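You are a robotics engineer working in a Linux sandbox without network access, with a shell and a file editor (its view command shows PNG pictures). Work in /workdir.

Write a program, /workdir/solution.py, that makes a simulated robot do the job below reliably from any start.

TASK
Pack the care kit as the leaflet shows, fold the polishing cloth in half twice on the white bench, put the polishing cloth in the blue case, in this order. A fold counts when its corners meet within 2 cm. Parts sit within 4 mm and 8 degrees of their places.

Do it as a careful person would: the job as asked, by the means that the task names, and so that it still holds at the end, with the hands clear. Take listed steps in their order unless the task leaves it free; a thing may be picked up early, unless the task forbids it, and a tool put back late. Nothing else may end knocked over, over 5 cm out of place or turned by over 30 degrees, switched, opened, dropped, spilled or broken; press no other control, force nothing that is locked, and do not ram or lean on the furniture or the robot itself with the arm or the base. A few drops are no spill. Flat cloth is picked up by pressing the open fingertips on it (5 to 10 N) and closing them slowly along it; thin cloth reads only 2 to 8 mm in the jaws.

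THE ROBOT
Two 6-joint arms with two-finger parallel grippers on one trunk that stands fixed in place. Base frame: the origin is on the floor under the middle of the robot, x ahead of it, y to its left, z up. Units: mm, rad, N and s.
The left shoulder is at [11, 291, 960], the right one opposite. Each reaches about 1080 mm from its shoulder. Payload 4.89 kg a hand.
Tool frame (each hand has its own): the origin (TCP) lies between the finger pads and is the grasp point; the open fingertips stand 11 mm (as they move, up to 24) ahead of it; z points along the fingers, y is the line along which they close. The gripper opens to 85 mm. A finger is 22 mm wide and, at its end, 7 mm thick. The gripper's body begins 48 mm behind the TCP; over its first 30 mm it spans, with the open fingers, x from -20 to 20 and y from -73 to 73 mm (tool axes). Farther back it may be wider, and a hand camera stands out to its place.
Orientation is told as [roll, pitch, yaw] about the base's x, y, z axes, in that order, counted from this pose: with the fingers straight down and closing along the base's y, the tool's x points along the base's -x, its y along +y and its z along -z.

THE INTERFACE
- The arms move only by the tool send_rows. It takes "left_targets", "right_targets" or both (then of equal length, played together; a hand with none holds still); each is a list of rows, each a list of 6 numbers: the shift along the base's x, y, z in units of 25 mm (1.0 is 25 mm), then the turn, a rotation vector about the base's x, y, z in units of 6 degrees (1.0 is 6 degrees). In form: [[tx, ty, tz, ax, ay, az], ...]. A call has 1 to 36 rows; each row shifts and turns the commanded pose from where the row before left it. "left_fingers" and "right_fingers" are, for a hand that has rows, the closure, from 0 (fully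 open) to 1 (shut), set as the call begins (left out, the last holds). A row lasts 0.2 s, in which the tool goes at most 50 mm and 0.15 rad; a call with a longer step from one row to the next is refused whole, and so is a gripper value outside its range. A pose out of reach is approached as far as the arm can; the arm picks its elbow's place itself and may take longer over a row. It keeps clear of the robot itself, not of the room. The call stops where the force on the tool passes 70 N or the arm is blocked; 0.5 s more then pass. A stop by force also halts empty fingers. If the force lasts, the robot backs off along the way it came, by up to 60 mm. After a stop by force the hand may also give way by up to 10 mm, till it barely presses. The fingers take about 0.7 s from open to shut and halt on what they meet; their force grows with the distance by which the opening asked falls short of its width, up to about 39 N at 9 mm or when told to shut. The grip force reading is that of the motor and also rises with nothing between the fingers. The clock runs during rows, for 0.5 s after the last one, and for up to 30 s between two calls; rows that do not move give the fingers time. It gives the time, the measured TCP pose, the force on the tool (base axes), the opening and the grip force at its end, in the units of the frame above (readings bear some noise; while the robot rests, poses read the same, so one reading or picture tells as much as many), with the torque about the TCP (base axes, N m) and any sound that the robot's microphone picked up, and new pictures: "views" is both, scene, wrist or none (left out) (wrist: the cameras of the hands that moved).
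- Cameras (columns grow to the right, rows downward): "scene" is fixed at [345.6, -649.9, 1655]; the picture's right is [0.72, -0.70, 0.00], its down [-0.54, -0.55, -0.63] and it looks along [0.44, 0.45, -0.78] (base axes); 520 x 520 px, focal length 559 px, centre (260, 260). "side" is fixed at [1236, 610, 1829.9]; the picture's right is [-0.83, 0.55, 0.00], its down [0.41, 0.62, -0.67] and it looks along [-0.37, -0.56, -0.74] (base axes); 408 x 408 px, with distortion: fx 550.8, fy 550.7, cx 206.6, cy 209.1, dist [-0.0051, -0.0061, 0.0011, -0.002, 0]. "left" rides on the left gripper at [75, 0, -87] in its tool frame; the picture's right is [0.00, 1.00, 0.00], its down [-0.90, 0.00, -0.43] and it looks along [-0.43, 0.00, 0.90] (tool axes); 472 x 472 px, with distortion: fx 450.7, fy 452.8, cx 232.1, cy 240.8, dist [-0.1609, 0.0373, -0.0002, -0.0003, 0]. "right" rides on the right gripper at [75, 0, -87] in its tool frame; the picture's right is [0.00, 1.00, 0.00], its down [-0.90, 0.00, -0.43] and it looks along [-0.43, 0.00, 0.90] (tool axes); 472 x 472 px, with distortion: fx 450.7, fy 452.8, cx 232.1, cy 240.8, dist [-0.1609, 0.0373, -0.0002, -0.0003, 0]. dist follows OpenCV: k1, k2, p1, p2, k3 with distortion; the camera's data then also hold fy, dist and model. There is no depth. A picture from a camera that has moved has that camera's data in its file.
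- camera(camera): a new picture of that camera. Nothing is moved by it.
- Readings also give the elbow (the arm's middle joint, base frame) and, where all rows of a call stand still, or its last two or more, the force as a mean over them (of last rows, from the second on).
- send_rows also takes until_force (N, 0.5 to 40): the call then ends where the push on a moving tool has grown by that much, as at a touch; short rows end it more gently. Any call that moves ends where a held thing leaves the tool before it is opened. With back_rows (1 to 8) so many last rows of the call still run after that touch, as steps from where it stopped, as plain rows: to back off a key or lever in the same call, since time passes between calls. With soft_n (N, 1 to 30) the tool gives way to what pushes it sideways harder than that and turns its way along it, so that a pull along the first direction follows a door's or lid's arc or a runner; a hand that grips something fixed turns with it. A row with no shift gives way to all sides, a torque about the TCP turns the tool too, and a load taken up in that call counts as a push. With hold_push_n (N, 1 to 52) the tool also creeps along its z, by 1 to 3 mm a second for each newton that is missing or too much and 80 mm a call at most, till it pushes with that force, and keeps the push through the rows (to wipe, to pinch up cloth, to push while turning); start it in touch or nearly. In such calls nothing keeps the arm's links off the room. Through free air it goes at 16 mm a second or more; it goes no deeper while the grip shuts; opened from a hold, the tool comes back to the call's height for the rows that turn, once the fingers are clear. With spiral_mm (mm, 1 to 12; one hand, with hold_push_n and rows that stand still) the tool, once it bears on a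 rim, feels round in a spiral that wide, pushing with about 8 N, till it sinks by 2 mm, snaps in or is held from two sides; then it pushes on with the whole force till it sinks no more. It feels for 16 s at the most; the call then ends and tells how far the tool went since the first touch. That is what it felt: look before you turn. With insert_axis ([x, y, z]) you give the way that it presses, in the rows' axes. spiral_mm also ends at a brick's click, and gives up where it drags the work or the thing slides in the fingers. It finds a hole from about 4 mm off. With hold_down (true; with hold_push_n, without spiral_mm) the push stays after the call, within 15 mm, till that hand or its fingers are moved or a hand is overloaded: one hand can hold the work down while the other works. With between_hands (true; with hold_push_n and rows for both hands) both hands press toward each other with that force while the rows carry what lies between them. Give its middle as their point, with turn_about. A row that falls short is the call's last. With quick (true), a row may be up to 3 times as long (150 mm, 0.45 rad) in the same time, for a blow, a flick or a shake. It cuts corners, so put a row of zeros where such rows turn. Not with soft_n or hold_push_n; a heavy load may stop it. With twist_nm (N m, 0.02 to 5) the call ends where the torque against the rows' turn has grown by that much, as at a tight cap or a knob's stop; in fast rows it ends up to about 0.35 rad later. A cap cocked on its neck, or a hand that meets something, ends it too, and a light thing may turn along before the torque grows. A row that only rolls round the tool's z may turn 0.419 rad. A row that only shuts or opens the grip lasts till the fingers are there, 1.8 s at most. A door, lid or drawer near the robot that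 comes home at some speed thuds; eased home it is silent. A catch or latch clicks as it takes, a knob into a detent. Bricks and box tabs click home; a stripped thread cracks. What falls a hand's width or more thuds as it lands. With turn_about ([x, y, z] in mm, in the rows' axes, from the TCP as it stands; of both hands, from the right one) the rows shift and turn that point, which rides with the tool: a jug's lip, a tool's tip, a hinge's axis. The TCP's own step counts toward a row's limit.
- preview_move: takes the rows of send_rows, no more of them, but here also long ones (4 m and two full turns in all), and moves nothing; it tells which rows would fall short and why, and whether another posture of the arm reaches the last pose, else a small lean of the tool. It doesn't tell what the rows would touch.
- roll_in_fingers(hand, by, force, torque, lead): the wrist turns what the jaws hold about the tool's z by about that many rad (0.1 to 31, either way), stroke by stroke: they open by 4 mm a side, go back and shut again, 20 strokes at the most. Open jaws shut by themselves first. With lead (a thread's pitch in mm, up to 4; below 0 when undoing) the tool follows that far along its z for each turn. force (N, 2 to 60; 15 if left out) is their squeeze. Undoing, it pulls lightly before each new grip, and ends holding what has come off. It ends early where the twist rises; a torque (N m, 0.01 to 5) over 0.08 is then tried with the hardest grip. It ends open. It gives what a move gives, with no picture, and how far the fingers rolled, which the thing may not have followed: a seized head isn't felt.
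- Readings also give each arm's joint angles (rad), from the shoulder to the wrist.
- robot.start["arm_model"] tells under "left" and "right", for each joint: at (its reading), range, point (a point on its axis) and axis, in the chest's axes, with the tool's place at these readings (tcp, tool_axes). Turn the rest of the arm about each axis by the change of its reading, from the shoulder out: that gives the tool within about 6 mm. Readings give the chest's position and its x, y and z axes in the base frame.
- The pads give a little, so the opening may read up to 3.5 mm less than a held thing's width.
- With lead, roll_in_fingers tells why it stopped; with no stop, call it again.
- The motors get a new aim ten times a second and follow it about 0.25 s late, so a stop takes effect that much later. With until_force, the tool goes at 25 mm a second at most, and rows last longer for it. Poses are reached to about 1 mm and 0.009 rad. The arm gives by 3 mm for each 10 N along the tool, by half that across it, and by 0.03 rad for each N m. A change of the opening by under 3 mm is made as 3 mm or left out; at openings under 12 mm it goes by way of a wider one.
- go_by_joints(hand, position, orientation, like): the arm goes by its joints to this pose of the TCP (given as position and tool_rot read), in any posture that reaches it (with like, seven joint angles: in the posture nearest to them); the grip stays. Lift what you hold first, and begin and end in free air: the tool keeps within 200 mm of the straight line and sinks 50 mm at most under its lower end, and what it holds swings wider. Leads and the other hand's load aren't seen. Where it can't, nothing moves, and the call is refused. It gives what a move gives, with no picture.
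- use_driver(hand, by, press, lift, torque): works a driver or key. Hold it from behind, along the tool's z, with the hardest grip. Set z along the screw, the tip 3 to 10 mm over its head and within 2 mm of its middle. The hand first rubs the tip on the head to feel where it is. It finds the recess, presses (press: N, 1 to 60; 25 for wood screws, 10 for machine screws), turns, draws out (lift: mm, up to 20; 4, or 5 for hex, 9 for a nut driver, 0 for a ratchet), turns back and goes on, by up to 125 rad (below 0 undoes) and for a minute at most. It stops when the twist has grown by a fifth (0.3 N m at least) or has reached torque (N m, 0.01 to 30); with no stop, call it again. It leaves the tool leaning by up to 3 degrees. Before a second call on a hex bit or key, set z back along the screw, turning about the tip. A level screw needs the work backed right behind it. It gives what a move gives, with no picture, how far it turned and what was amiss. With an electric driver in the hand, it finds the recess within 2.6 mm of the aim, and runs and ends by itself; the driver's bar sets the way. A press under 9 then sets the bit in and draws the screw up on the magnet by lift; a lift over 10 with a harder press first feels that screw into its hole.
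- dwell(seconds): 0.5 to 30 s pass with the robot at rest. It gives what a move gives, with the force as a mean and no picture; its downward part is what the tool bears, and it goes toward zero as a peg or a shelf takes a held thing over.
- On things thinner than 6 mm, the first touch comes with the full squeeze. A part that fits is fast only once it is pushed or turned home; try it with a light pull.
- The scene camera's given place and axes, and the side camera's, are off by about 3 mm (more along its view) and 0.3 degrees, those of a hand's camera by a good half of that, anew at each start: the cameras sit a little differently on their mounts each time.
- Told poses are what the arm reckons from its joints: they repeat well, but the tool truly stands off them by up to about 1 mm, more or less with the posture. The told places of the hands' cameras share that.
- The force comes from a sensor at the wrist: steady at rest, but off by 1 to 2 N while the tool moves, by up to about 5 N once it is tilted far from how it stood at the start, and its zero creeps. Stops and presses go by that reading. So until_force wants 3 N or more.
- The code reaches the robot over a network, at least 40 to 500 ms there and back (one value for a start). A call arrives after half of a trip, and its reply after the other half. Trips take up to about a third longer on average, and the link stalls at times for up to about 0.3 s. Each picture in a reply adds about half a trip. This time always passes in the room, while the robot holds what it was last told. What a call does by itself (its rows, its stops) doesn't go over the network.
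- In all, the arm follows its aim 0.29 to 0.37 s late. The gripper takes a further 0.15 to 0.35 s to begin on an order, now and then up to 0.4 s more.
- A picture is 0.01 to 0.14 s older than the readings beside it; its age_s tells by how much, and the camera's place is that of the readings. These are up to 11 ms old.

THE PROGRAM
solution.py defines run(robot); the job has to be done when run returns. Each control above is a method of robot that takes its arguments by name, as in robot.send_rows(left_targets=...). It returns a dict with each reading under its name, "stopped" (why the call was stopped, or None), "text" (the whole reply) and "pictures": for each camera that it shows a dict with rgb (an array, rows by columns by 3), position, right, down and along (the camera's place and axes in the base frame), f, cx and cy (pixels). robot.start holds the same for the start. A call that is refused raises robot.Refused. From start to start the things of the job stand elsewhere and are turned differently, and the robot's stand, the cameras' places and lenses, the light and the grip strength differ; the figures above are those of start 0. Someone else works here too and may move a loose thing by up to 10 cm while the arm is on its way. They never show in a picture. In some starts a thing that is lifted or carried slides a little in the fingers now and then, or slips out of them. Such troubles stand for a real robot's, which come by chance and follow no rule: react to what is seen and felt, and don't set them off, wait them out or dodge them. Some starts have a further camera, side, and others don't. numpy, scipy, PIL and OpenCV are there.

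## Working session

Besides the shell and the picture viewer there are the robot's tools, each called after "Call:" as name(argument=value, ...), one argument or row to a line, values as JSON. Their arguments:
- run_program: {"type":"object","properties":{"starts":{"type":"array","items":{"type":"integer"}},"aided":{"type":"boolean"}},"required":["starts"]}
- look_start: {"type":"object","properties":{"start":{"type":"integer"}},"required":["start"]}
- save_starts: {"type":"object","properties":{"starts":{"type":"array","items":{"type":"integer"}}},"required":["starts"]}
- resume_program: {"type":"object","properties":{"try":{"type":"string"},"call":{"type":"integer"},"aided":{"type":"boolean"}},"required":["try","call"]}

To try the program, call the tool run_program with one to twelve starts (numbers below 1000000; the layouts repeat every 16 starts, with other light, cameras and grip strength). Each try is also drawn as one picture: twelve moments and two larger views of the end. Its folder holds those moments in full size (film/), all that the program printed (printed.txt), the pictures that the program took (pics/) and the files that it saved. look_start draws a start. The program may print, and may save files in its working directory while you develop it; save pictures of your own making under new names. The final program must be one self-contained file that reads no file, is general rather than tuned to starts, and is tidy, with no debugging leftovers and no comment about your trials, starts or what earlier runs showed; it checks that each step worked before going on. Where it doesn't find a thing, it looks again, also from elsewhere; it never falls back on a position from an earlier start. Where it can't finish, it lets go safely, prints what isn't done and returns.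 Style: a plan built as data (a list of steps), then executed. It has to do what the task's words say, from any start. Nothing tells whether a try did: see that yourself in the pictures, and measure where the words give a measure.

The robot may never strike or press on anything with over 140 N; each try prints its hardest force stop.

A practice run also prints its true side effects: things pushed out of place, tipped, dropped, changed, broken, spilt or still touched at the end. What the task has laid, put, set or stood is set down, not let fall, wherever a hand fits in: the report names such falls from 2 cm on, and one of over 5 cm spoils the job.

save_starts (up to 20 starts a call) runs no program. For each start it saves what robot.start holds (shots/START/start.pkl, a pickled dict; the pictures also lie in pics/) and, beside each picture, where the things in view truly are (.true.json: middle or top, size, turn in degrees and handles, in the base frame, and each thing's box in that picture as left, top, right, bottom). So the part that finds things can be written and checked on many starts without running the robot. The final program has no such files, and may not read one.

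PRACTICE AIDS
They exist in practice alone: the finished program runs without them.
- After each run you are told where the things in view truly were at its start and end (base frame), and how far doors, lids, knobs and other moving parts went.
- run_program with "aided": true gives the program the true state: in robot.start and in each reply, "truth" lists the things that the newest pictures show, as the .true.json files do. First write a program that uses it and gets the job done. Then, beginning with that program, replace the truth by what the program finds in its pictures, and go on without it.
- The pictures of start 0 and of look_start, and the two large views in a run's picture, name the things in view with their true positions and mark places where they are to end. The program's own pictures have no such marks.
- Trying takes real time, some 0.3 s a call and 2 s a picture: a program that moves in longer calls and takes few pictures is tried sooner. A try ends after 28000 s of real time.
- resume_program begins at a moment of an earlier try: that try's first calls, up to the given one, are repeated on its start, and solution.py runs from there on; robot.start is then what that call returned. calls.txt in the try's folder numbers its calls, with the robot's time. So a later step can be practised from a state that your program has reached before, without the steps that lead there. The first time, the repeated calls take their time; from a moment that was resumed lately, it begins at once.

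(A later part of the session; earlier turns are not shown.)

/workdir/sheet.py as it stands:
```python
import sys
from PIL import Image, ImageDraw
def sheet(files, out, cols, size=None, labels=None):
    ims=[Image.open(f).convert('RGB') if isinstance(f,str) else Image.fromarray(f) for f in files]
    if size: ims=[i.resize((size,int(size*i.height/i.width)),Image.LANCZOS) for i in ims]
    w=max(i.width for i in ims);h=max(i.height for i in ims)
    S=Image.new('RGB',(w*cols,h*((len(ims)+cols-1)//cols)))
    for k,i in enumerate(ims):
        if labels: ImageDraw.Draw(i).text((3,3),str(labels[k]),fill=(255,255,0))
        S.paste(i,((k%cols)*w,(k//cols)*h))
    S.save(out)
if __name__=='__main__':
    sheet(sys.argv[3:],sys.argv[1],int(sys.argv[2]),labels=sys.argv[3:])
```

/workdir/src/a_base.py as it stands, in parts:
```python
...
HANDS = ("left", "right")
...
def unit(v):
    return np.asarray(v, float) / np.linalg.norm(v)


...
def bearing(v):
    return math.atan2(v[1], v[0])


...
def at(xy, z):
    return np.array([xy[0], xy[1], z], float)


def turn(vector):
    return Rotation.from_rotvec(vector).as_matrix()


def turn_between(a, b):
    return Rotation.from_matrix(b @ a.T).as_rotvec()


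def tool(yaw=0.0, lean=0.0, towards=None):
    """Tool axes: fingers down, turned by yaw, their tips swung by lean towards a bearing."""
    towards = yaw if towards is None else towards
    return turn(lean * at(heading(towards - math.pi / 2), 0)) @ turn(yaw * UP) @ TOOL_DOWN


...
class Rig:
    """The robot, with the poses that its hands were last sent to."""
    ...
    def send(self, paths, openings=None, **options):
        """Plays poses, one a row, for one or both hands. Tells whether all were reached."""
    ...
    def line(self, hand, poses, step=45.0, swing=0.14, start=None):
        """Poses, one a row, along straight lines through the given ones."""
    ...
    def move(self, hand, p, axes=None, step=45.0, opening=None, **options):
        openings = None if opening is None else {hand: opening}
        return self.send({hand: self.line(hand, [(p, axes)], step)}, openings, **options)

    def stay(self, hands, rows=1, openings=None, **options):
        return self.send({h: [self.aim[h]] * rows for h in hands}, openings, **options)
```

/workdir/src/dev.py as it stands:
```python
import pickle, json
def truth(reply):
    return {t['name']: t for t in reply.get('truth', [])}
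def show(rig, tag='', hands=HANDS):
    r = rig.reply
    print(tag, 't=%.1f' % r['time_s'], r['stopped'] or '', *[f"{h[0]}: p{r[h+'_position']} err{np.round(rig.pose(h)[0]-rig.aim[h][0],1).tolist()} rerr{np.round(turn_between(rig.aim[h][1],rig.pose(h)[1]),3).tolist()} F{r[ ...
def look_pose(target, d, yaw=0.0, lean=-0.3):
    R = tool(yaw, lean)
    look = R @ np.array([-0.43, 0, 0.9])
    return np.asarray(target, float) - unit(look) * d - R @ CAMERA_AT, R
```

Call:
run_program(
  starts=[20,21,22,23,24,25,26,27,28,29,30,31],
  aided=true,
)

```text
start 20: the program ran to its end; ended at 16 s after 11 calls; force stops 0; side effects: none; picture: runs/004_start20/film.png
truly, at the start (base frame, mm): care case middle [771.0, -457.0, 752.0], turned -157.0 degrees; glass cleaner bottle middle [796.0, -159.0, 778.0], turned 46.0 degrees; brass gland middle [953.0, -210.0, 759.0], turned -60.0 degrees; grease tub middle [892.0, -194.0, 758.0], turned -55.0 degrees; stopping plug middle [663.0, -172.0, 754.0], turned -176.0 degrees; drying capsule middle [667.0, -226.0, 761.0], turned 141.0 degrees; touch-up paint pot middle [809.0, -236.0, 758.0], turned 78.0 degrees; polishing cloth middle [768.0, 102.0, 741.0], its own corners [[569.0, 254.0, 741.0], [618.0, -86.0, 741.0], [957.0, -44.0, 741.0], [908.0, 296.0, 741.0]], 100% lying open; white bench top [907.0, -50.0, 740.0], turned -90.0 degrees; blue case top [759.0, -429.0, 744.0], turned -157.0 degrees
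truly, at the end (base frame, mm): care case middle [771.0, -457.0, 752.0], turned -157.0 degrees; glass cleaner bottle middle [796.0, -159.0, 778.0], turned 46.0 degrees; brass gland middle [953.0, -210.0, 759.0], turned -60.0 degrees; grease tub middle [892.0, -194.0, 758.0], turned -55.0 degrees; stopping plug middle [663.0, -172.0, 754.0], turned -176.0 degrees; drying capsule middle [667.0, -226.0, 761.0], turned 141.0 degrees; touch-up paint pot middle [809.0, -236.0, 758.0], turned 78.0 degrees; polishing cloth middle [768.0, 102.0, 741.0], its own corners [[569.0, 254.0, 741.0], [618.0, -86.0, 741.0], [957.0, -44.0, 741.0], [908.0, 296.0, 741.0]], 100% lying open; white bench top [907.0, -50.0, 740.0], turned -90.0 degrees; blue case top [759.0, -429.0, 744.0], turned -157.0 degrees; leaflet middle [1119.0, -175.0, 873.0], turned -92.0 degrees

start 21: the program ran to its end; ended at 18 s after 11 calls; force stops 0; side effects: none; picture: runs/004_start21/film.png
truly, at the start (base frame, mm): care case middle [730.0, -358.0, 752.0], turned 28.0 degrees; glass cleaner bottle middle [884.0, -10.0, 778.0], turned -70.0 degrees; brass gland middle [593.0, -16.0, 759.0], turned 21.0 degrees; grease tub middle [903.0, -93.0, 758.0], turned 141.0 degrees; stopping plug middle [598.0, -73.0, 754.0], turned -85.0 degrees; drying capsule middle [718.0, -105.0, 761.0], turned -62.0 degrees; touch-up paint pot middle [793.0, -41.0, 758.0], turned -95.0 degrees; polishing cloth middle [728.0, 262.0, 741.0], its own corners [[524.0, 407.0, 741.0], [585.0, 69.0, 741.0], [922.0, 122.0, 741.0], [862.0, 460.0, 741.0]], 100% lying open; white bench top [857.0, 100.0, 740.0], turned -90.0 degrees; blue case top [745.0, -385.0, 744.0], turned 28.0 degrees
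truly, at the end (base frame, mm): care case middle [730.0, -358.0, 752.0], turned 28.0 degrees; glass cleaner bottle middle [884.0, -10.0, 778.0], turned -70.0 degrees; brass gland middle [593.0, -16.0, 759.0], turned 21.0 degrees; grease tub middle [903.0, -93.0, 758.0], turned 141.0 degrees; stopping plug middle [598.0, -73.0, 754.0], turned -85.0 degrees; drying capsule middle [718.0, -105.0, 761.0], turned -62.0 degrees; touch-up paint pot middle [793.0, -41.0, 758.0], turned -95.0 degrees; polishing cloth middle [728.0, 262.0, 741.0], its own corners [[524.0, 407.0, 741.0], [585.0, 69.0, 741.0], [922.0, 122.0, 741.0], [862.0, 460.0, 741.0]], 100% lying open; white bench top [857.0, 100.0, 740.0], turned -90.0 degrees; blue case top [745.0, -385.0, 744.0], turned 28.0 degrees; leaflet middle [1066.0, -35.0, 873.0], turned -84.0 degrees

start 22: the program ran to its end; ended at 12 s after 11 calls; force stops 0; side effects: none; picture: runs/004_start22/film.png
truly, at the start (base frame, mm): care case middle [740.0, -456.0, 752.0], turned -23.0 degrees; glass cleaner bottle middle [768.0, -183.0, 778.0], turned 35.0 degrees; brass gland middle [574.0, -163.0, 759.0], turned -7.0 degrees; grease tub middle [964.0, -234.0, 758.0], turned 131.0 degrees; stopping plug middle [858.0, -147.0, 754.0], turned -122.0 degrees; drying capsule middle [864.0, -227.0, 761.0], turned -180.0 degrees; touch-up paint pot middle [685.0, -150.0, 758.0], turned -164.0 degrees; polishing cloth middle [777.0, 79.0, 741.0], its own corners [[591.0, 247.0, 741.0], [612.0, -96.0, 741.0], [953.0, -82.0, 741.0], [933.0, 261.0, 741.0]], 100% lying open; white bench top [907.0, -50.0, 740.0], turned -90.0 degrees; blue case top [728.0, -485.0, 744.0], turned -23.0 degrees
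truly, at the end (base frame, mm): care case middle [740.0, -456.0, 752.0], turned -23.0 degrees; glass cleaner bottle middle [768.0, -183.0, 778.0], turned 35.0 degrees; brass gland middle [574.0, -163.0, 759.0], turned -7.0 degrees; grease tub middle [964.0, -234.0, 758.0], turned 131.0 degrees; stopping plug middle [858.0, -147.0, 754.0], turned -122.0 degrees; drying capsule middle [864.0, -227.0, 761.0], turned -180.0 degrees; touch-up paint pot middle [685.0, -150.0, 758.0], turned -164.0 degrees; polishing cloth middle [777.0, 79.0, 741.0], its own corners [[591.0, 247.0, 741.0], [612.0, -96.0, 741.0], [953.0, -82.0, 741.0], [933.0, 261.0, 741.0]], 100% lying open; white bench top [907.0, -50.0, 740.0], turned -90.0 degrees; blue case top [728.0, -485.0, 744.0], turned -23.0 degrees; leaflet middle [1135.0, -190.0, 873.0], turned -95.0 degrees

start 23: the program ran to its end; ended at 12 s after 11 calls; force stops 0; side effects: none; picture: runs/004_start23/film.png
truly, at the start (base frame, mm): care case middle [656.0, -445.0, 752.0], turned 1.0 degrees; glass cleaner bottle middle [845.0, -246.0, 778.0], turned -112.0 degrees; brass gland middle [688.0, -246.0, 759.0], turned 56.0 degrees; grease tub middle [819.0, -182.0, 758.0], turned -77.0 degrees; stopping plug middle [733.0, -193.0, 754.0], turned 159.0 degrees; drying capsule middle [868.0, -390.0, 761.0], turned 100.0 degrees; touch-up paint pot middle [559.0, -234.0, 758.0], turned 43.0 degrees; polishing cloth middle [650.0, 48.0, 741.0], its own corners [[459.0, 209.0, 741.0], [491.0, -132.0, 741.0], [832.0, -107.0, 741.0], [800.0, 235.0, 741.0]], 100% lying open; white bench top [807.0, -100.0, 740.0], turned -90.0 degrees; blue case top [656.0, -476.0, 744.0], turned 1.0 degrees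; leaflet middle [996.0, -98.0, 873.0], turned -93.0 degrees
truly, at the end (base frame, mm): care case middle [656.0, -445.0, 752.0], turned 1.0 degrees; glass cleaner bottle middle [845.0, -246.0, 778.0], turned -112.0 degrees; brass gland middle [688.0, -246.0, 759.0], turned 56.0 degrees; grease tub middle [819.0, -182.0, 758.0], turned -77.0 degrees; stopping plug middle [733.0, -193.0, 754.0], turned 159.0 degrees; drying capsule middle [868.0, -390.0, 761.0], turned 100.0 degrees; touch-up paint pot middle [559.0, -234.0, 758.0], turned 43.0 degrees; polishing cloth middle [650.0, 48.0, 741.0], its own corners [[459.0, 209.0, 741.0], [491.0, -132.0, 741.0], [832.0, -107.0, 741.0], [800.0, 235.0, 741.0]], 100% lying open; white bench top [807.0, -100.0, 740.0], turned -90.0 degrees; blue case top [656.0, -476.0, 744.0], turned 1.0 degrees; leaflet middle [996.0, -98.0, 873.0], turned -93.0 degrees

start 24: the program ran to its end; ended at 12 s after 11 calls; force stops 0; side effects: none; picture: runs/004_start24/film.png
truly, at the start (base frame, mm): care case middle [772.0, -370.0, 752.0], turned 0.0 degrees; glass cleaner bottle middle [964.0, -80.0, 778.0], turned -56.0 degrees; brass gland middle [816.0, -162.0, 759.0], turned 47.0 degrees; grease tub middle [898.0, -150.0, 758.0], turned -17.0 degrees; stopping plug middle [611.0, -173.0, 754.0], turned -170.0 degrees; drying capsule middle [614.0, -108.0, 761.0], turned -95.0 degrees; touch-up paint pot middle [714.0, -121.0, 758.0], turned -138.0 degrees; polishing cloth middle [777.0, 184.0, 741.0], its own corners [[628.0, 385.0, 741.0], [581.0, 45.0, 741.0], [918.0, -8.0, 741.0], [965.0, 332.0, 741.0]], 100% lying open; white bench top [907.0, 0.0, 740.0], turned -90.0 degrees; blue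 case top [772.0, -401.0, 744.0], turned 0.0 degrees
truly, at the end (base frame, mm): care case middle [772.0, -370.0, 752.0], turned 0.0 degrees; glass cleaner bottle middle [964.0, -80.0, 778.0], turned -56.0 degrees; brass gland middle [816.0, -162.0, 759.0], turned 47.0 degrees; grease tub middle [898.0, -150.0, 758.0], turned -17.0 degrees; stopping plug middle [611.0, -173.0, 754.0], turned -170.0 degrees; drying capsule middle [614.0, -108.0, 761.0], turned -95.0 degrees; touch-up paint pot middle [714.0, -121.0, 758.0], turned -138.0 degrees; polishing cloth middle [777.0, 184.0, 741.0], its own corners [[628.0, 385.0, 741.0], [581.0, 45.0, 741.0], [918.0, -8.0, 741.0], [965.0, 332.0, 741.0]], 100% lying open; white bench top [907.0, 0.0, 740.0], turned -90.0 degrees; blue case top [772.0, -401.0, 744.0], turned 0.0 degrees; leaflet middle [1127.0, -122.0, 873.0], turned -89.0 degrees

start 25: the program ran to its end; ended at 15 s after 11 calls; force stops 0; side effects: none; picture: runs/004_start25/film.png
truly, at the start (base frame, mm): care case middle [794.0, -437.0, 752.0], turned -25.0 degrees; glass cleaner bottle middle [1016.0, -274.0, 778.0], turned 44.0 degrees; brass gland middle [648.0, -57.0, 759.0], turned -170.0 degrees; grease tub middle [921.0, -194.0, 758.0], turned 11.0 degrees; stopping plug middle [660.0, -155.0, 754.0], turned -44.0 degrees; drying capsule middle [702.0, -207.0, 761.0], turned 147.0 degrees; touch-up paint pot middle [810.0, -182.0, 758.0], turned -132.0 degrees; polishing cloth middle [831.0, 104.0, 741.0], its own corners [[658.0, 285.0, 741.0], [660.0, -56.0, 751.0], [995.0, -70.0, 741.0], [1000.0, 274.0, 741.0]], 100% lying open; white bench top [957.0, -50.0, 740.0], turned -90.0 degrees; blue case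 top [781.0, -466.0, 744.0], turned -25.0 degrees
truly, at the end (base frame, mm): care case middle [794.0, -437.0, 752.0], turned -25.0 degrees; glass cleaner bottle middle [1016.0, -274.0, 778.0], turned 44.0 degrees; brass gland middle [648.0, -57.0, 759.0], turned -170.0 degrees; grease tub middle [921.0, -194.0, 758.0], turned 11.0 degrees; stopping plug middle [660.0, -155.0, 754.0], turned -44.0 degrees; drying capsule middle [702.0, -207.0, 761.0], turned 147.0 degrees; touch-up paint pot middle [810.0, -182.0, 758.0], turned -132.0 degrees; polishing cloth middle [831.0, 104.0, 741.0], its own corners [[658.0, 285.0, 741.0], [660.0, -56.0, 751.0], [995.0, -70.0, 741.0], [1000.0, 274.0, 741.0]], 100% lying open; white bench top [957.0, -50.0, 740.0], turned -90.0 degrees; blue case top [781.0, -466.0, 744.0], turned -25.0 degrees; leaflet middle [1184.0, -131.0, 873.0], turned -92.0 degrees

start 26: the program ran to its end; ended at 17 s after 11 calls; force stops 0; side effects: none; picture: runs/004_start26/film.png
truly, at the start (base frame, mm): care case middle [787.0, -443.0, 752.0], turned -58.0 degrees; glass cleaner bottle middle [735.0, -148.0, 778.0], turned 52.0 degrees; brass gland middle [733.0, -204.0, 759.0], turned 12.0 degrees; grease tub middle [856.0, -201.0, 758.0], turned 126.0 degrees; stopping plug middle [604.0, -200.0, 754.0], turned -104.0 degrees; drying capsule middle [579.0, -109.0, 761.0], turned 105.0 degrees; touch-up paint pot middle [790.0, -187.0, 758.0], turned 89.0 degrees; polishing cloth middle [790.0, 59.0, 741.0], its own corners [[604.0, 226.0, 741.0], [626.0, -117.0, 741.0], [967.0, -101.0, 741.0], [945.0, 242.0, 741.0]], 100% lying open; white bench top [907.0, -50.0, 740.0], turned -90.0 degrees; blue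 case top [760.0, -460.0, 744.0], turned -58.0 degrees
truly, at the end (base frame, mm): care case middle [787.0, -443.0, 752.0], turned -58.0 degrees; glass cleaner bottle middle [735.0, -148.0, 778.0], turned 52.0 degrees; brass gland middle [733.0, -204.0, 759.0], turned 12.0 degrees; grease tub middle [856.0, -201.0, 758.0], turned 126.0 degrees; stopping plug middle [604.0, -200.0, 754.0], turned -104.0 degrees; drying capsule middle [579.0, -109.0, 761.0], turned 105.0 degrees; touch-up paint pot middle [790.0, -187.0, 758.0], turned 89.0 degrees; polishing cloth middle [790.0, 59.0, 741.0], its own corners [[604.0, 226.0, 741.0], [626.0, -117.0, 741.0], [967.0, -101.0, 741.0], [945.0, 242.0, 741.0]], 100% lying open; white bench top [907.0, -50.0, 740.0], turned -90.0 degrees; blue case top [760.0, -460.0, 744.0], turned -58.0 degrees; leaflet middle [1114.0, -174.0, 873.0], turned -84.0 degrees

start 27: the program ran to its end; ended at 15 s after 11 calls; force stops 0; side effects: none; picture: runs/004_start27/film.png
truly, at the start (base frame, mm): care case middle [760.0, -412.0, 752.0], turned -90.0 degrees; glass cleaner bottle middle [948.0, -192.0, 778.0], turned -88.0 degrees; brass gland middle [595.0, -151.0, 759.0], turned -86.0 degrees; grease tub middle [855.0, -144.0, 758.0], turned 33.0 degrees; stopping plug middle [793.0, -197.0, 754.0], turned 3.0 degrees; drying capsule middle [746.0, -155.0, 761.0], turned 84.0 degrees; touch-up paint pot middle [600.0, -56.0, 758.0], turned -109.0 degrees; polishing cloth middle [790.0, 59.0, 741.0], its own corners [[604.0, 226.0, 741.0], [626.0, -117.0, 741.0], [967.0, -101.0, 741.0], [945.0, 241.0, 741.0]], 100% lying open; white bench top [907.0, -50.0, 740.0], turned -90.0 degrees; blue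 case top [729.0, -412.0, 744.0], turned -90.0 degrees
truly, at the end (base frame, mm): care case middle [760.0, -412.0, 752.0], turned -90.0 degrees; glass cleaner bottle middle [948.0, -192.0, 778.0], turned -88.0 degrees; brass gland middle [595.0, -151.0, 759.0], turned -86.0 degrees; grease tub middle [855.0, -144.0, 758.0], turned 33.0 degrees; stopping plug middle [793.0, -197.0, 754.0], turned 3.0 degrees; drying capsule middle [746.0, -155.0, 761.0], turned 84.0 degrees; touch-up paint pot middle [600.0, -56.0, 758.0], turned -109.0 degrees; polishing cloth middle [790.0, 59.0, 741.0], its own corners [[604.0, 226.0, 741.0], [626.0, -117.0, 741.0], [967.0, -101.0, 741.0], [945.0, 241.0, 741.0]], 100% lying open; white bench top [907.0, -50.0, 740.0], turned -90.0 degrees; blue case top [729.0, -412.0, 744.0], turned -90.0 degrees; leaflet middle [1095.0, -61.0, 873.0], turned -95.0 degrees

start 28: the program ran to its end; ended at 17 s after 11 calls; force stops 0; side effects: none; picture: runs/004_start28/film.png
truly, at the start (base frame, mm): care case middle [750.0, -397.0, 752.0], turned -104.0 degrees; glass cleaner bottle middle [923.0, -197.0, 778.0], turned 86.0 degrees; brass gland middle [664.0, -152.0, 759.0], turned 32.0 degrees; grease tub middle [937.0, -133.0, 758.0], turned 6.0 degrees; stopping plug middle [603.0, -107.0, 754.0], turned -21.0 degrees; drying capsule middle [743.0, -158.0, 761.0], turned -113.0 degrees; touch-up paint pot middle [818.0, -176.0, 758.0], turned 179.0 degrees; polishing cloth middle [759.0, 114.0, 741.0], its own corners [[571.0, 279.0, 741.0], [597.0, -63.0, 741.0], [938.0, -44.0, 741.0], [912.0, 298.0, 741.0]], 100% lying open; white bench top [907.0, -50.0, 740.0], turned -90.0 degrees; blue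 case top [720.0, -390.0, 744.0], turned -104.0 degrees
truly, at the end (base frame, mm): care case middle [750.0, -397.0, 752.0], turned -104.0 degrees; glass cleaner bottle middle [923.0, -197.0, 778.0], turned 86.0 degrees; brass gland middle [664.0, -152.0, 759.0], turned 32.0 degrees; grease tub middle [937.0, -133.0, 758.0], turned 6.0 degrees; stopping plug middle [603.0, -107.0, 754.0], turned -21.0 degrees; drying capsule middle [743.0, -158.0, 761.0], turned -113.0 degrees; touch-up paint pot middle [818.0, -176.0, 758.0], turned 179.0 degrees; polishing cloth middle [759.0, 114.0, 741.0], its own corners [[571.0, 279.0, 741.0], [597.0, -63.0, 741.0], [938.0, -44.0, 741.0], [912.0, 298.0, 741.0]], 100% lying open; white bench top [907.0, -50.0, 740.0], turned -90.0 degrees; blue case top [720.0, -390.0, 744.0], turned -104.0 degrees; leaflet middle [1105.0, -70.0, 873.0], turned -85.0 degrees

start 29: the program ran to its end; ended at 19 s after 11 calls; force stops 0; side effects: none; picture: runs/004_start29/film.png
truly, at the start (base frame, mm): care case middle [845.0, -394.0, 752.0], turned 13.0 degrees; glass cleaner bottle middle [1003.0, -133.0, 778.0], turned -73.0 degrees; brass gland middle [712.0, -182.0, 759.0], turned 64.0 degrees; grease tub middle [887.0, -150.0, 758.0], turned -94.0 degrees; stopping plug middle [640.0, -299.0, 754.0], turned 34.0 degrees; drying capsule middle [619.0, -121.0, 761.0], turned 158.0 degrees; touch-up paint pot middle [774.0, -173.0, 758.0], turned 161.0 degrees; polishing cloth middle [833.0, 112.0, 741.0], its own corners [[646.0, 279.0, 741.0], [670.0, -64.0, 741.0], [1011.0, -47.0, 741.0], [987.0, 295.0, 741.0]], 100% lying open; white bench top [957.0, -50.0, 740.0], turned -90.0 degrees;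 blue case top [852.0, -424.0, 744.0], turned 13.0 degrees
truly, at the end (base frame, mm): care case middle [845.0, -394.0, 752.0], turned 13.0 degrees; glass cleaner bottle middle [1003.0, -133.0, 778.0], turned -73.0 degrees; brass gland middle [712.0, -182.0, 759.0], turned 64.0 degrees; grease tub middle [887.0, -150.0, 758.0], turned -94.0 degrees; stopping plug middle [640.0, -299.0, 754.0], turned 34.0 degrees; drying capsule middle [619.0, -121.0, 761.0], turned 158.0 degrees; touch-up paint pot middle [774.0, -173.0, 758.0], turned 161.0 degrees; polishing cloth middle [833.0, 112.0, 741.0], its own corners [[646.0, 279.0, 741.0], [670.0, -64.0, 741.0], [1011.0, -47.0, 741.0], [987.0, 295.0, 741.0]], 100% lying open; white bench top [957.0, -50.0, 740.0], turned -90.0 degrees; blue case top [852.0, -424.0, 744.0], turned 13.0 degrees; leaflet middle [1150.0, -43.0, 873.0], turned -93.0 degrees

start 30: the program ran to its end; ended at 13 s after 11 calls; force stops 0; side effects: none; picture: runs/004_start30/film.png
truly, at the start (base frame, mm): care case middle [728.0, -372.0, 752.0], turned -16.0 degrees; glass cleaner bottle middle [675.0, -127.0, 778.0], turned 46.0 degrees; brass gland middle [524.0, -80.0, 759.0], turned 76.0 degrees; grease tub middle [621.0, -41.0, 758.0], turned -175.0 degrees; stopping plug middle [549.0, 19.0, 754.0], turned -9.0 degrees; drying capsule middle [913.0, -37.0, 761.0], turned -76.0 degrees; touch-up paint pot middle [861.0, -130.0, 758.0], turned -104.0 degrees; polishing cloth middle [749.0, 163.0, 741.0], its own corners [[564.0, 331.0, 741.0], [584.0, -11.0, 741.0], [925.0, 1.0, 741.0], [905.0, 344.0, 741.0]], 100% lying open; white bench top [857.0, 50.0, 740.0], turned -90.0 degrees; blue case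 top [719.0, -402.0, 744.0], turned -16.0 degrees
truly, at the end (base frame, mm): care case middle [728.0, -372.0, 752.0], turned -16.0 degrees; glass cleaner bottle middle [675.0, -127.0, 778.0], turned 46.0 degrees; brass gland middle [524.0, -80.0, 759.0], turned 76.0 degrees; grease tub middle [621.0, -41.0, 758.0], turned -175.0 degrees; stopping plug middle [549.0, 19.0, 754.0], turned -9.0 degrees; drying capsule middle [913.0, -37.0, 761.0], turned -76.0 degrees; touch-up paint pot middle [861.0, -130.0, 758.0], turned -104.0 degrees; polishing cloth middle [749.0, 163.0, 741.0], its own corners [[564.0, 331.0, 741.0], [584.0, -11.0, 741.0], [925.0, 1.0, 741.0], [905.0, 344.0, 741.0]], 100% lying open; white bench top [857.0, 50.0, 740.0], turned -90.0 degrees; blue case top [719.0, -402.0, 744.0], turned -16.0 degrees; leaflet middle [1082.0, -39.0, 873.0], turned -90.0 degrees

start 31: the program ran to its end; ended at 13 s after 11 calls; force stops 0; side effects: none; picture: runs/004_start31/film.png
truly, at the start (base frame, mm): care case middle [654.0, -444.0, 752.0], turned 87.0 degrees; glass cleaner bottle middle [677.0, -207.0, 778.0], turned -46.0 degrees; brass gland middle [416.0, -237.0, 759.0], turned -67.0 degrees; grease tub middle [556.0, -254.0, 758.0], turned -23.0 degrees; stopping plug middle [490.0, -138.0, 754.0], turned -103.0 degrees; drying capsule middle [468.0, -261.0, 761.0], turned -65.0 degrees; touch-up paint pot middle [451.0, -45.0, 758.0], turned 17.0 degrees; polishing cloth middle [652.0, 76.0, 741.0], its own corners [[460.0, 237.0, 741.0], [494.0, -105.0, 741.0], [835.0, -78.0, 741.0], [801.0, 264.0, 741.0]], 100% lying open; white bench top [757.0, -50.0, 740.0], turned -90.0 degrees; blue case top [685.0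, -445.0, 744.0], turned 87.0 degrees
truly, at the end (base frame, mm): care case middle [654.0, -444.0, 752.0], turned 87.0 degrees; glass cleaner bottle middle [677.0, -207.0, 778.0], turned -46.0 degrees; brass gland middle [416.0, -237.0, 759.0], turned -67.0 degrees; grease tub middle [556.0, -254.0, 758.0], turned -23.0 degrees; stopping plug middle [490.0, -138.0, 754.0], turned -103.0 degrees; drying capsule middle [468.0, -261.0, 761.0], turned -65.0 degrees; touch-up paint pot middle [451.0, -45.0, 758.0], turned 17.0 degrees; polishing cloth middle [652.0, 76.0, 741.0], its own corners [[460.0, 237.0, 741.0], [494.0, -105.0, 741.0], [835.0, -78.0, 741.0], [801.0, 264.0, 741.0]], 100% lying open; white bench top [757.0, -50.0, 740.0], turned -90.0 degrees; blue case top [685.0, -445.0, 744.0], turned 87.0 degrees; leaflet middle [999.0, -151.0, 873.0], turned -90.0 degrees
```

```bash
cd /workdir; python3 - <<'E'
import glob,pickle
from sheet import sheet
import numpy as np
ims=[];lab=[]
for s in range(16,32):
    out,T=pickle.load(open(glob.glob(f'runs/*_start{s}/data.pkl')[0],'rb'))
    ims.append(out[0][2]['rgb'][::-1,::-1][30:350].copy()); lab.append(s)
    print(s,T['white bench']['top'],[(k,v['centre'],v['yaw']) for k,v in T.items() if k=='leaflet' or 'box' in k])
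sheet(ims,'v/a.png',4,labels=lab)
print(out[0][2].keys())
E
```

```text
16 [907.0, -50.0, 740.0] [('leaflet', [1125.0, -67.0, 873.0], -93.0)]
17 [807.0, 0.0, 740.0] [('leaflet', [1029.0, -92.0, 873.0], -95.0)]
18 [807.0, 0.0, 740.0] [('leaflet', [1029.0, -158.0, 873.0], -100.0)]
19 [757.0, 100.0, 740.0] [('box of glass cleaner', [1035.0, -515.0, 785.0], -89.0), ('leaflet', [982.0, 40.0, 873.0], -91.0)]
20 [907.0, -50.0, 740.0] [('leaflet', [1119.0, -175.0, 873.0], -92.0)]
21 [857.0, 100.0, 740.0] [('leaflet', [1066.0, -35.0, 873.0], -84.0)]
22 [907.0, -50.0, 740.0] [('leaflet', [1135.0, -190.0, 873.0], -95.0)]
23 [807.0, -100.0, 740.0] [('leaflet', [996.0, -98.0, 873.0], -93.0)]
24 [907.0, 0.0, 740.0] [('leaflet', [1127.0, -122.0, 873.0], -89.0)]
25 [957.0, -50.0, 740.0] [('leaflet', [1184.0, -131.0, 873.0], -92.0)]
26 [907.0, -50.0, 740.0] [('leaflet', [1114.0, -174.0, 873.0], -84.0)]
27 [907.0, -50.0, 740.0] [('leaflet', [1095.0, -61.0, 873.0], -95.0)]
28 [907.0, -50.0, 740.0] [('leaflet', [1105.0, -70.0, 873.0], -85.0)]
29 [957.0, -50.0, 740.0] [('leaflet', [1150.0, -43.0, 873.0], -93.0)]
30 [857.0, 50.0, 740.0] [('leaflet', [1082.0, -39.0, 873.0], -90.0)]
31 [757.0, -50.0, 740.0] [('leaflet', [999.0, -151.0, 873.0], -90.0)]
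dict_keys(['position', 'right', 'down', 'along', 'f', 'cx', 'cy', 'fy', 'dist', 'model', 'age_s', 'rgb'])
```

View /workdir/v/a.png

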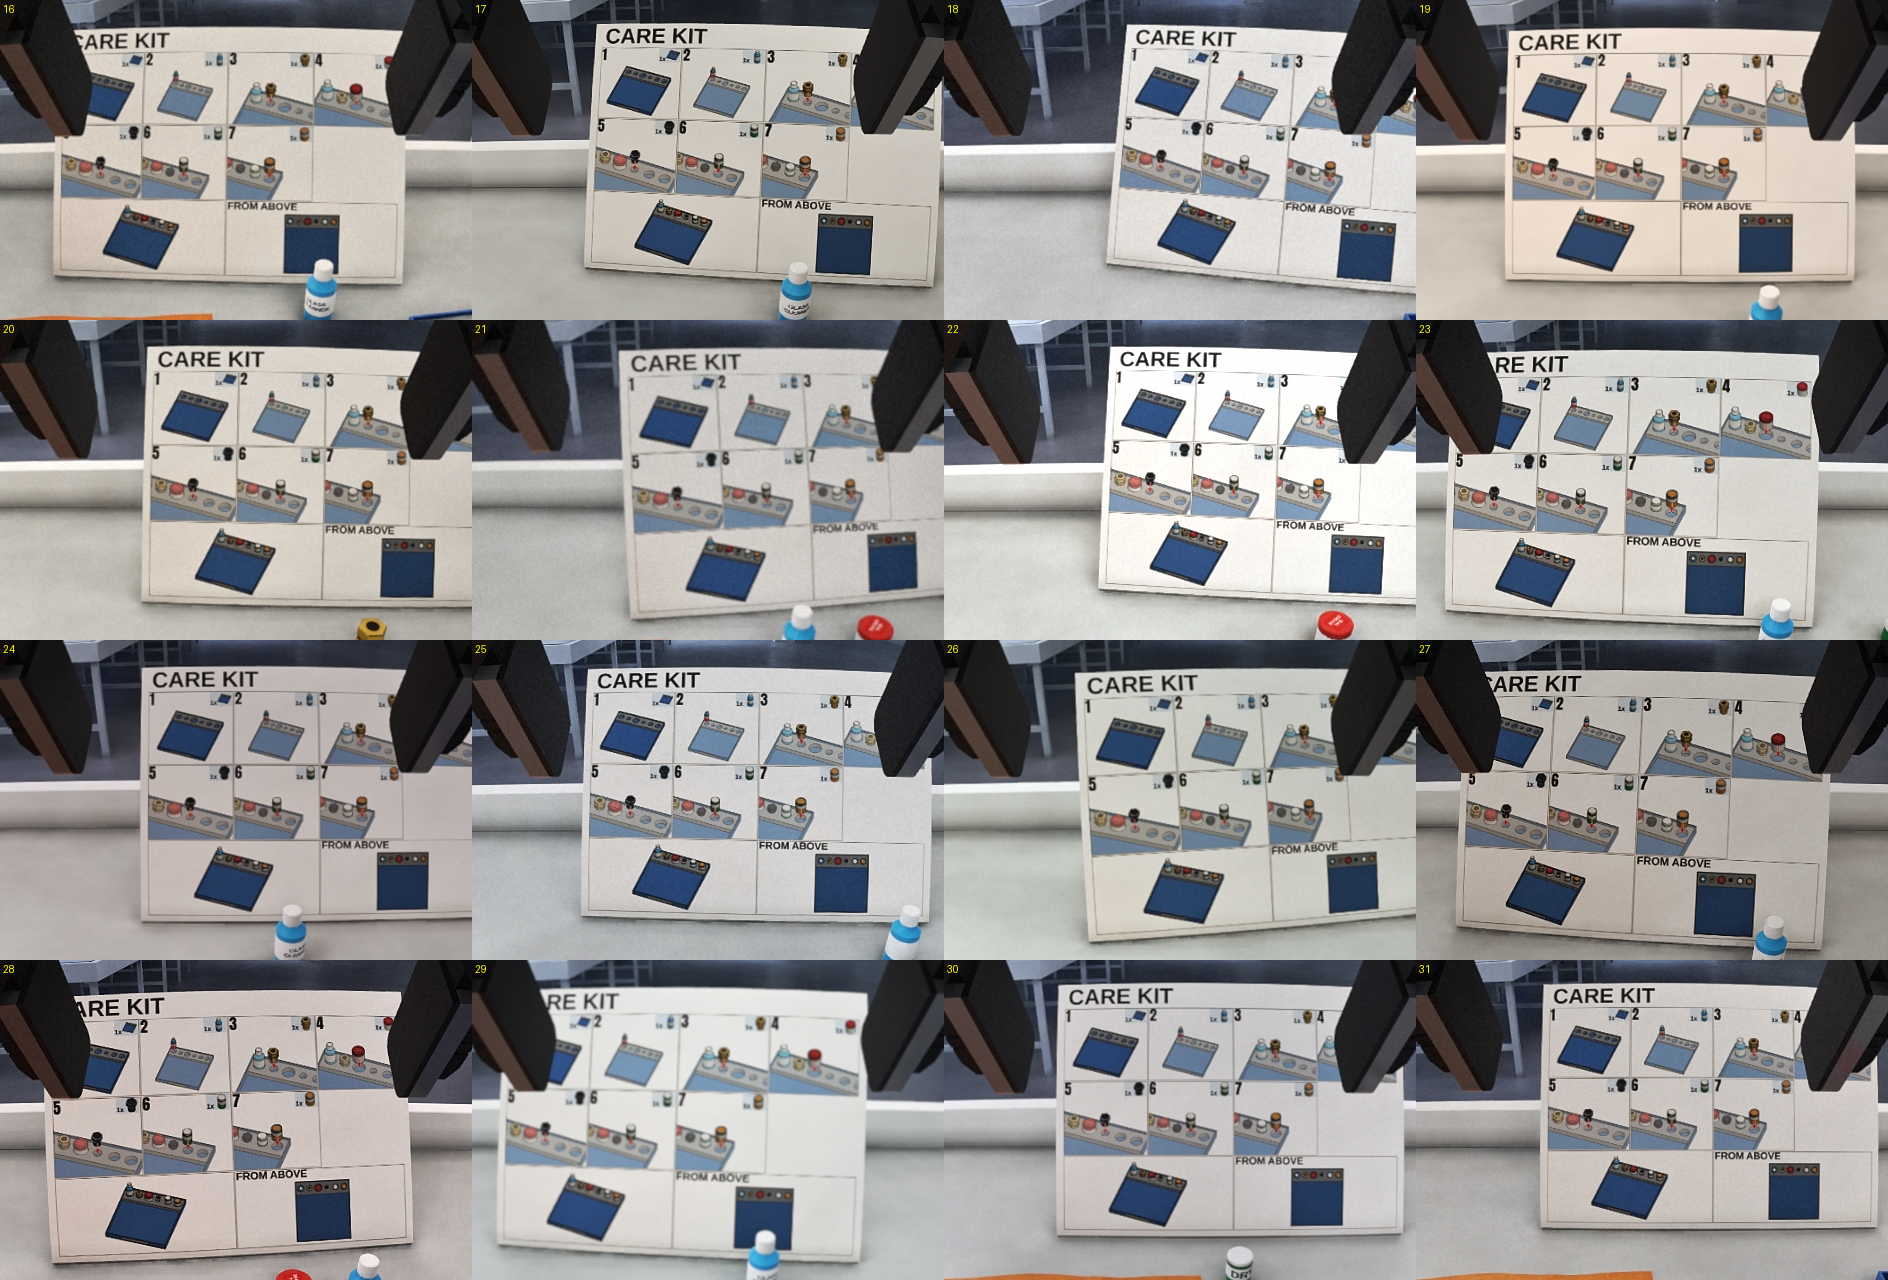

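```bash
cd /workdir; cat >> src/dev.py <<'E'
SHOTS = []
def snap(rig, cam, tag=''):
    r = rig.robot.camera(camera=cam)
    im = r['pictures'][cam]['rgb']
    if cam in HANDS: im = im[::-1, ::-1]
    im = cv2.resize(np.ascontiguousarray(im), (472, 472))
    cv2.putText(im, tag, (5, 465), 0, 0.6, (255, 255, 0), 2)
    SHOTS.append(im)
    return r
def dump(cols=4, name='sheet.png'):
    ims = SHOTS + [SHOTS[0] * 0] * (-len(SHOTS) % cols)
    cv2.imwrite(name, np.vstack([np.hstack(ims[i:i + cols]) for i in range(0, len(ims), cols)])[:, :, ::-1])
def corners(r):
    c = truth(r).get('polishing cloth')
    return None if c is None else np.array(c['own_corners'])
E
cat > e3.py <<'E'
def pinch(rig, h, xy, R, w, F=7):
    rig.move(h, at(xy, 790), R, opening=w)
    rig.move(h, at(xy, 772), R)
    rig.move(h, at(xy, 745), R, step=3, until_force=4); show(rig, 'touch', [h])
    rig.stay([h], 3, hold_push_n=F); show(rig, 'push', [h])
    rig.stay([h], 6, {h: 0}, hold_push_n=F); show(rig, 'shut', [h])
def run(robot):
    rig = Rig(robot); T = truth(robot.start)
    C = np.array(T['polishing cloth']['own_corners'])[:, :2]
    h = 'left'
    # near-right corner, closing along y, one finger off the cloth
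    c = C[1]
    p, R = look_pose([c[0]+30, c[1], 770], 260, 0.7, 0.5)
    rig.move('right', p + [0,0,100], R); rig.move('right', p, R)
    xy = c + [14, 8]
    rig.move(h, at(xy, 900), tool(0))
    pinch(rig, h, xy, tool(0), 36)
    snap(rig, 'right', 'shut'); snap(rig, h)
    rig.move(h, at(xy, 800), step=10); show(rig, 'lift', [h])
    print(corners(snap(rig, 'right', 'lift'))); snap(rig, h)
    rig.move(h, at(xy+[0,30], 860), step=10); show(rig, 'lift', [h])
    print(corners(snap(rig, 'right', 'lift2'))); snap(rig, 'scene')
    rig.move(h, at(xy, 770), step=10)
    rig.stay([h], 3, {h: 30}); rig.move(h, at(xy, 860))
    print(corners(snap(rig, 'right', 'released'))); snap(rig, h)
    dump()
E
cat src/a_base.py src/dev.py e3.py > solution.py
```

```text
(no output)
```

Call:
run_program(
  starts=[3],
  aided=true,
)

```text
start 3: the program ran to its end; ended at 28 s after 21 calls; force stops 0; side effects: none; picture: runs/005_start3/film.png
truly, at the start (base frame, mm): care case middle [620.0, -248.0, 752.0], turned -96.0 degrees; glass cleaner bottle middle [788.0, -36.0, 778.0], turned -177.0 degrees; brass gland middle [409.0, -29.0, 759.0], turned 172.0 degrees; grease tub middle [500.0, -20.0, 758.0], turned -145.0 degrees; stopping plug middle [607.0, -20.0, 754.0], turned -3.0 degrees; drying capsule middle [714.0, 9.0, 761.0], turned 92.0 degrees; touch-up paint pot middle [683.0, -54.0, 758.0], turned -74.0 degrees; polishing cloth middle [621.0, 279.0, 741.0], its own corners [[446.0, 458.0, 741.0], [446.0, 115.0, 741.0], [787.0, 107.0, 741.0], [788.0, 451.0, 741.0]], 100% lying open; white bench top [757.0, 100.0, 740.0], turned -90.0 degrees; blue case top [590.0, -244.0, 744.0], turned -96.0 degrees; leaflet middle [982.0, 39.0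, 873.0], turned -91.0 degrees
truly, at the end (base frame, mm): care case middle [620.0, -248.0, 752.0], turned -96.0 degrees; glass cleaner bottle middle [788.0, -36.0, 778.0], turned -177.0 degrees; brass gland middle [409.0, -29.0, 759.0], turned 172.0 degrees; grease tub middle [500.0, -20.0, 758.0], turned -145.0 degrees; stopping plug middle [607.0, -20.0, 754.0], turned -3.0 degrees; drying capsule middle [714.0, 9.0, 761.0], turned 92.0 degrees; touch-up paint pot middle [683.0, -54.0, 758.0], turned -74.0 degrees; polishing cloth middle [612.0, 274.0, 744.0], its own corners [[434.0, 439.0, 741.0], [451.0, 112.0, 741.0], [757.0, 105.0, 741.0], [777.0, 446.0, 741.0]], 94% lying open; white bench top [757.0, 100.0, 740.0], turned -90.0 degrees; blue case top [590.0, -244.0, 744.0], turned -96.0 degrees
touch t=11.4 stopped in row 5 (left hand): the force on the tool changed by as much as was asked; the commanded pose now lies on the row's line, as far along as the tool got l: p[460.4, 123.7, 764.4] err[0.0, 0.0, 0.0] rerr[0.0, 0.0, 0.0] F[0.6, 0.0, 1.6] w36.7 g0.0
push t=12.9  l: p[460.4, 123.5, 764.2] err[0.0, 0.0, 0.0] rerr[0.0, 0.0, 0.0] F[0.4, -0.1, 5.8] w36.7 g1.0
shut t=15.3  l: p[460.2, 122.9, 765.5] err[0.0, 0.0, 0.0] rerr[0.0, 0.0, 0.0] F[0.4, 0.5, 0.4] w2.4 g21.0
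lift t=17.6  l: p[459.9, 123.2, 798.7] err[-0.1, 0.2, -1.3] rerr[0.0, 0.002, 0.0] F[1.0, 0.4, -0.9] w2.4 g20.7
[[434. 439. 741.]
 [446. 123. 774.]
 [783. 103. 741.]
 [776. 447. 741.]]
lift t=20.6  l: p[459.9, 153.6, 858.4] err[-0.1, 0.6, -1.6] rerr[0.0, 0.002, 0.0] F[0.8, -0.3, 0.3] w2.4 g20.9
[[434. 439. 741.]
 [447. 154. 834.]
 [757. 105. 741.]
 [777. 446. 741.]]
[[434. 439. 741.]
 [451. 112. 741.]
 [757. 105. 741.]
 [777. 446. 741.]]
```

```bash
cd /workdir; cat > last.sh <<'E'
#!/bin/bash
d=$(ls -d runs/*_start${1:-*} | tail -1); cp $d/${2:-sheet.png} v/a.png; echo $d
E
chmod +x last.sh; ./last.sh
```

```text
runs/005_start3
```

View /workdir/v/a.png

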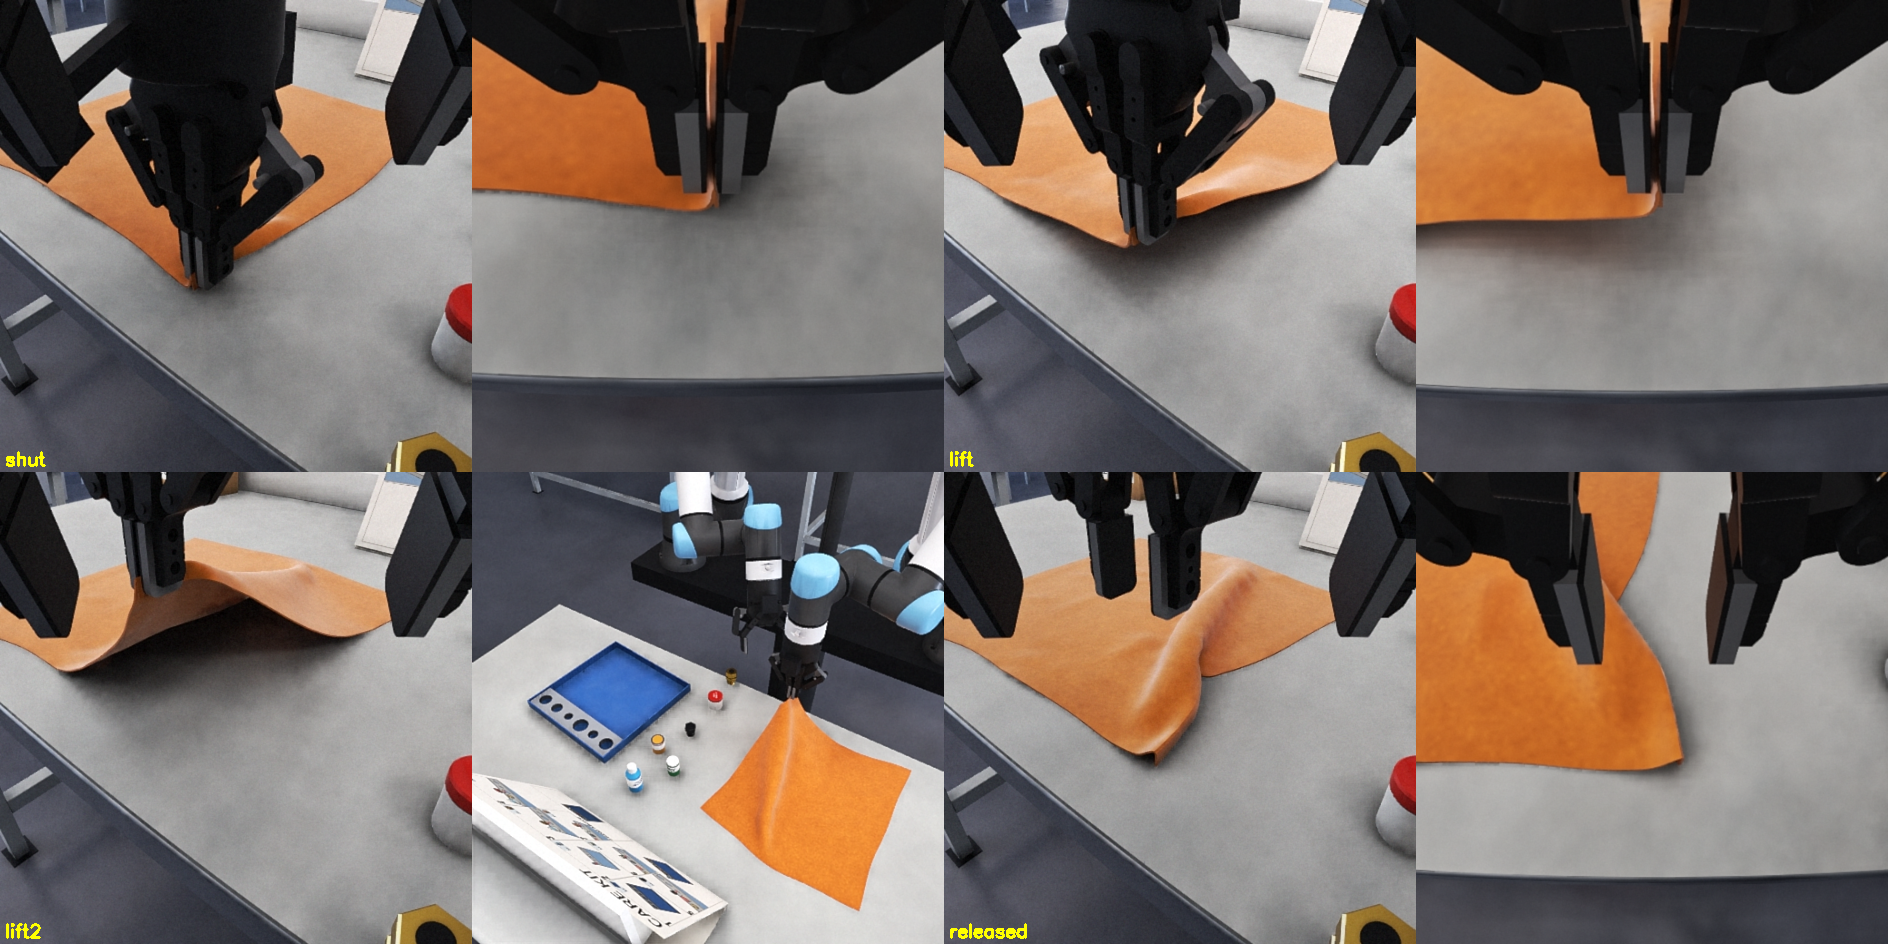

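```bash
cd /workdir; cat > e4.py <<'E'
def both(rig, P, Rs=None, step=45, **kw):
    paths = {h: rig.line(h, [(P[h], None if Rs is None else Rs[h])], step) for h in P}
    n = max(len(v) for v in paths.values())
    out = {}
    for h in P:
        p0, R0 = rig.aim[h]; R1 = R0 if Rs is None else Rs[h]; v = turn_between(R0, R1)
        out[h] = [(p0 + (P[h]-p0)*k/n, turn(v*k/n) @ R0) for k in range(1, n+1)]
    return rig.send(out, **kw)
def pinch2(rig, XY, Rs, w, F=7):
    hs = list(XY)
    both(rig, {h: at(XY[h], 900) for h in hs}, Rs, openings={h: w for h in hs})
    both(rig, {h: at(XY[h], 768) for h in hs}, Rs)
    rig.stay(hs, 5, hold_push_n=F); show(rig, 'push', hs)
    rig.stay(hs, 6, {h: 0 for h in hs}, hold_push_n=F); show(rig, 'shut', hs)
def run(robot):
    rig = Rig(robot); T = truth(robot.start)
    C = np.array(T['polishing cloth']['own_corners'])[:, :2]
    u = unit(C[2]-C[1]+C[3]-C[0]); v = np.array([-u[1], u[0]]); a = bearing(u)
    XY = {'left': C[0] - 14*v + 9*u, 'right': C[1] + 14*v + 9*u}
    Rs = {'left': tool(a-np.pi/2), 'right': tool(a+np.pi/2)}
    pinch2(rig, XY, Rs, 30)
    snap(rig, 'left', 'shut'); print(corners(snap(rig, 'right')).tolist())
    both(rig, {h: at(XY[h]+20*u, 765+190) for h in HANDS}, step=20); show(rig, 'up')
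    snap(rig, 'left', 'up'); C = corners(snap(rig, 'scene')); print(C.tolist())
    G = {'left': C[3,:2] - 14*v, 'right': C[2,:2] + 14*v}
    both(rig, {h: at(G[h]-170*u, 765+160) for h in HANDS}, step=20)
    both(rig, {h: at(G[h]-70*u, 765+90) for h in HANDS}, step=20)
    snap(rig, 'left', 'mid'); C = corners(snap(rig, 'scene')); print(C.tolist())
    G = {'left': C[3,:2] - 14*v, 'right': C[2,:2] + 14*v}
    both(rig, {h: at(G[h]-10*u, 765+8) for h in HANDS}, step=15); show(rig, 'down')
    snap(rig, 'left', 'down'); C = corners(snap(rig, 'scene')); print(C.tolist())
    rig.stay(HANDS, 4, {h: 30 for h in HANDS})
    both(rig, {h: at(G[h]-10*u, 900) for h in HANDS}, step=25)
    snap(rig, 'left', 'up'); snap(rig, 'right', 'up'); C = corners(snap(rig, 'scene')); print(C.tolist())
    dump()
E
cat src/a_base.py src/dev.py e4.py > solution.py
```

```text
(no output)
```

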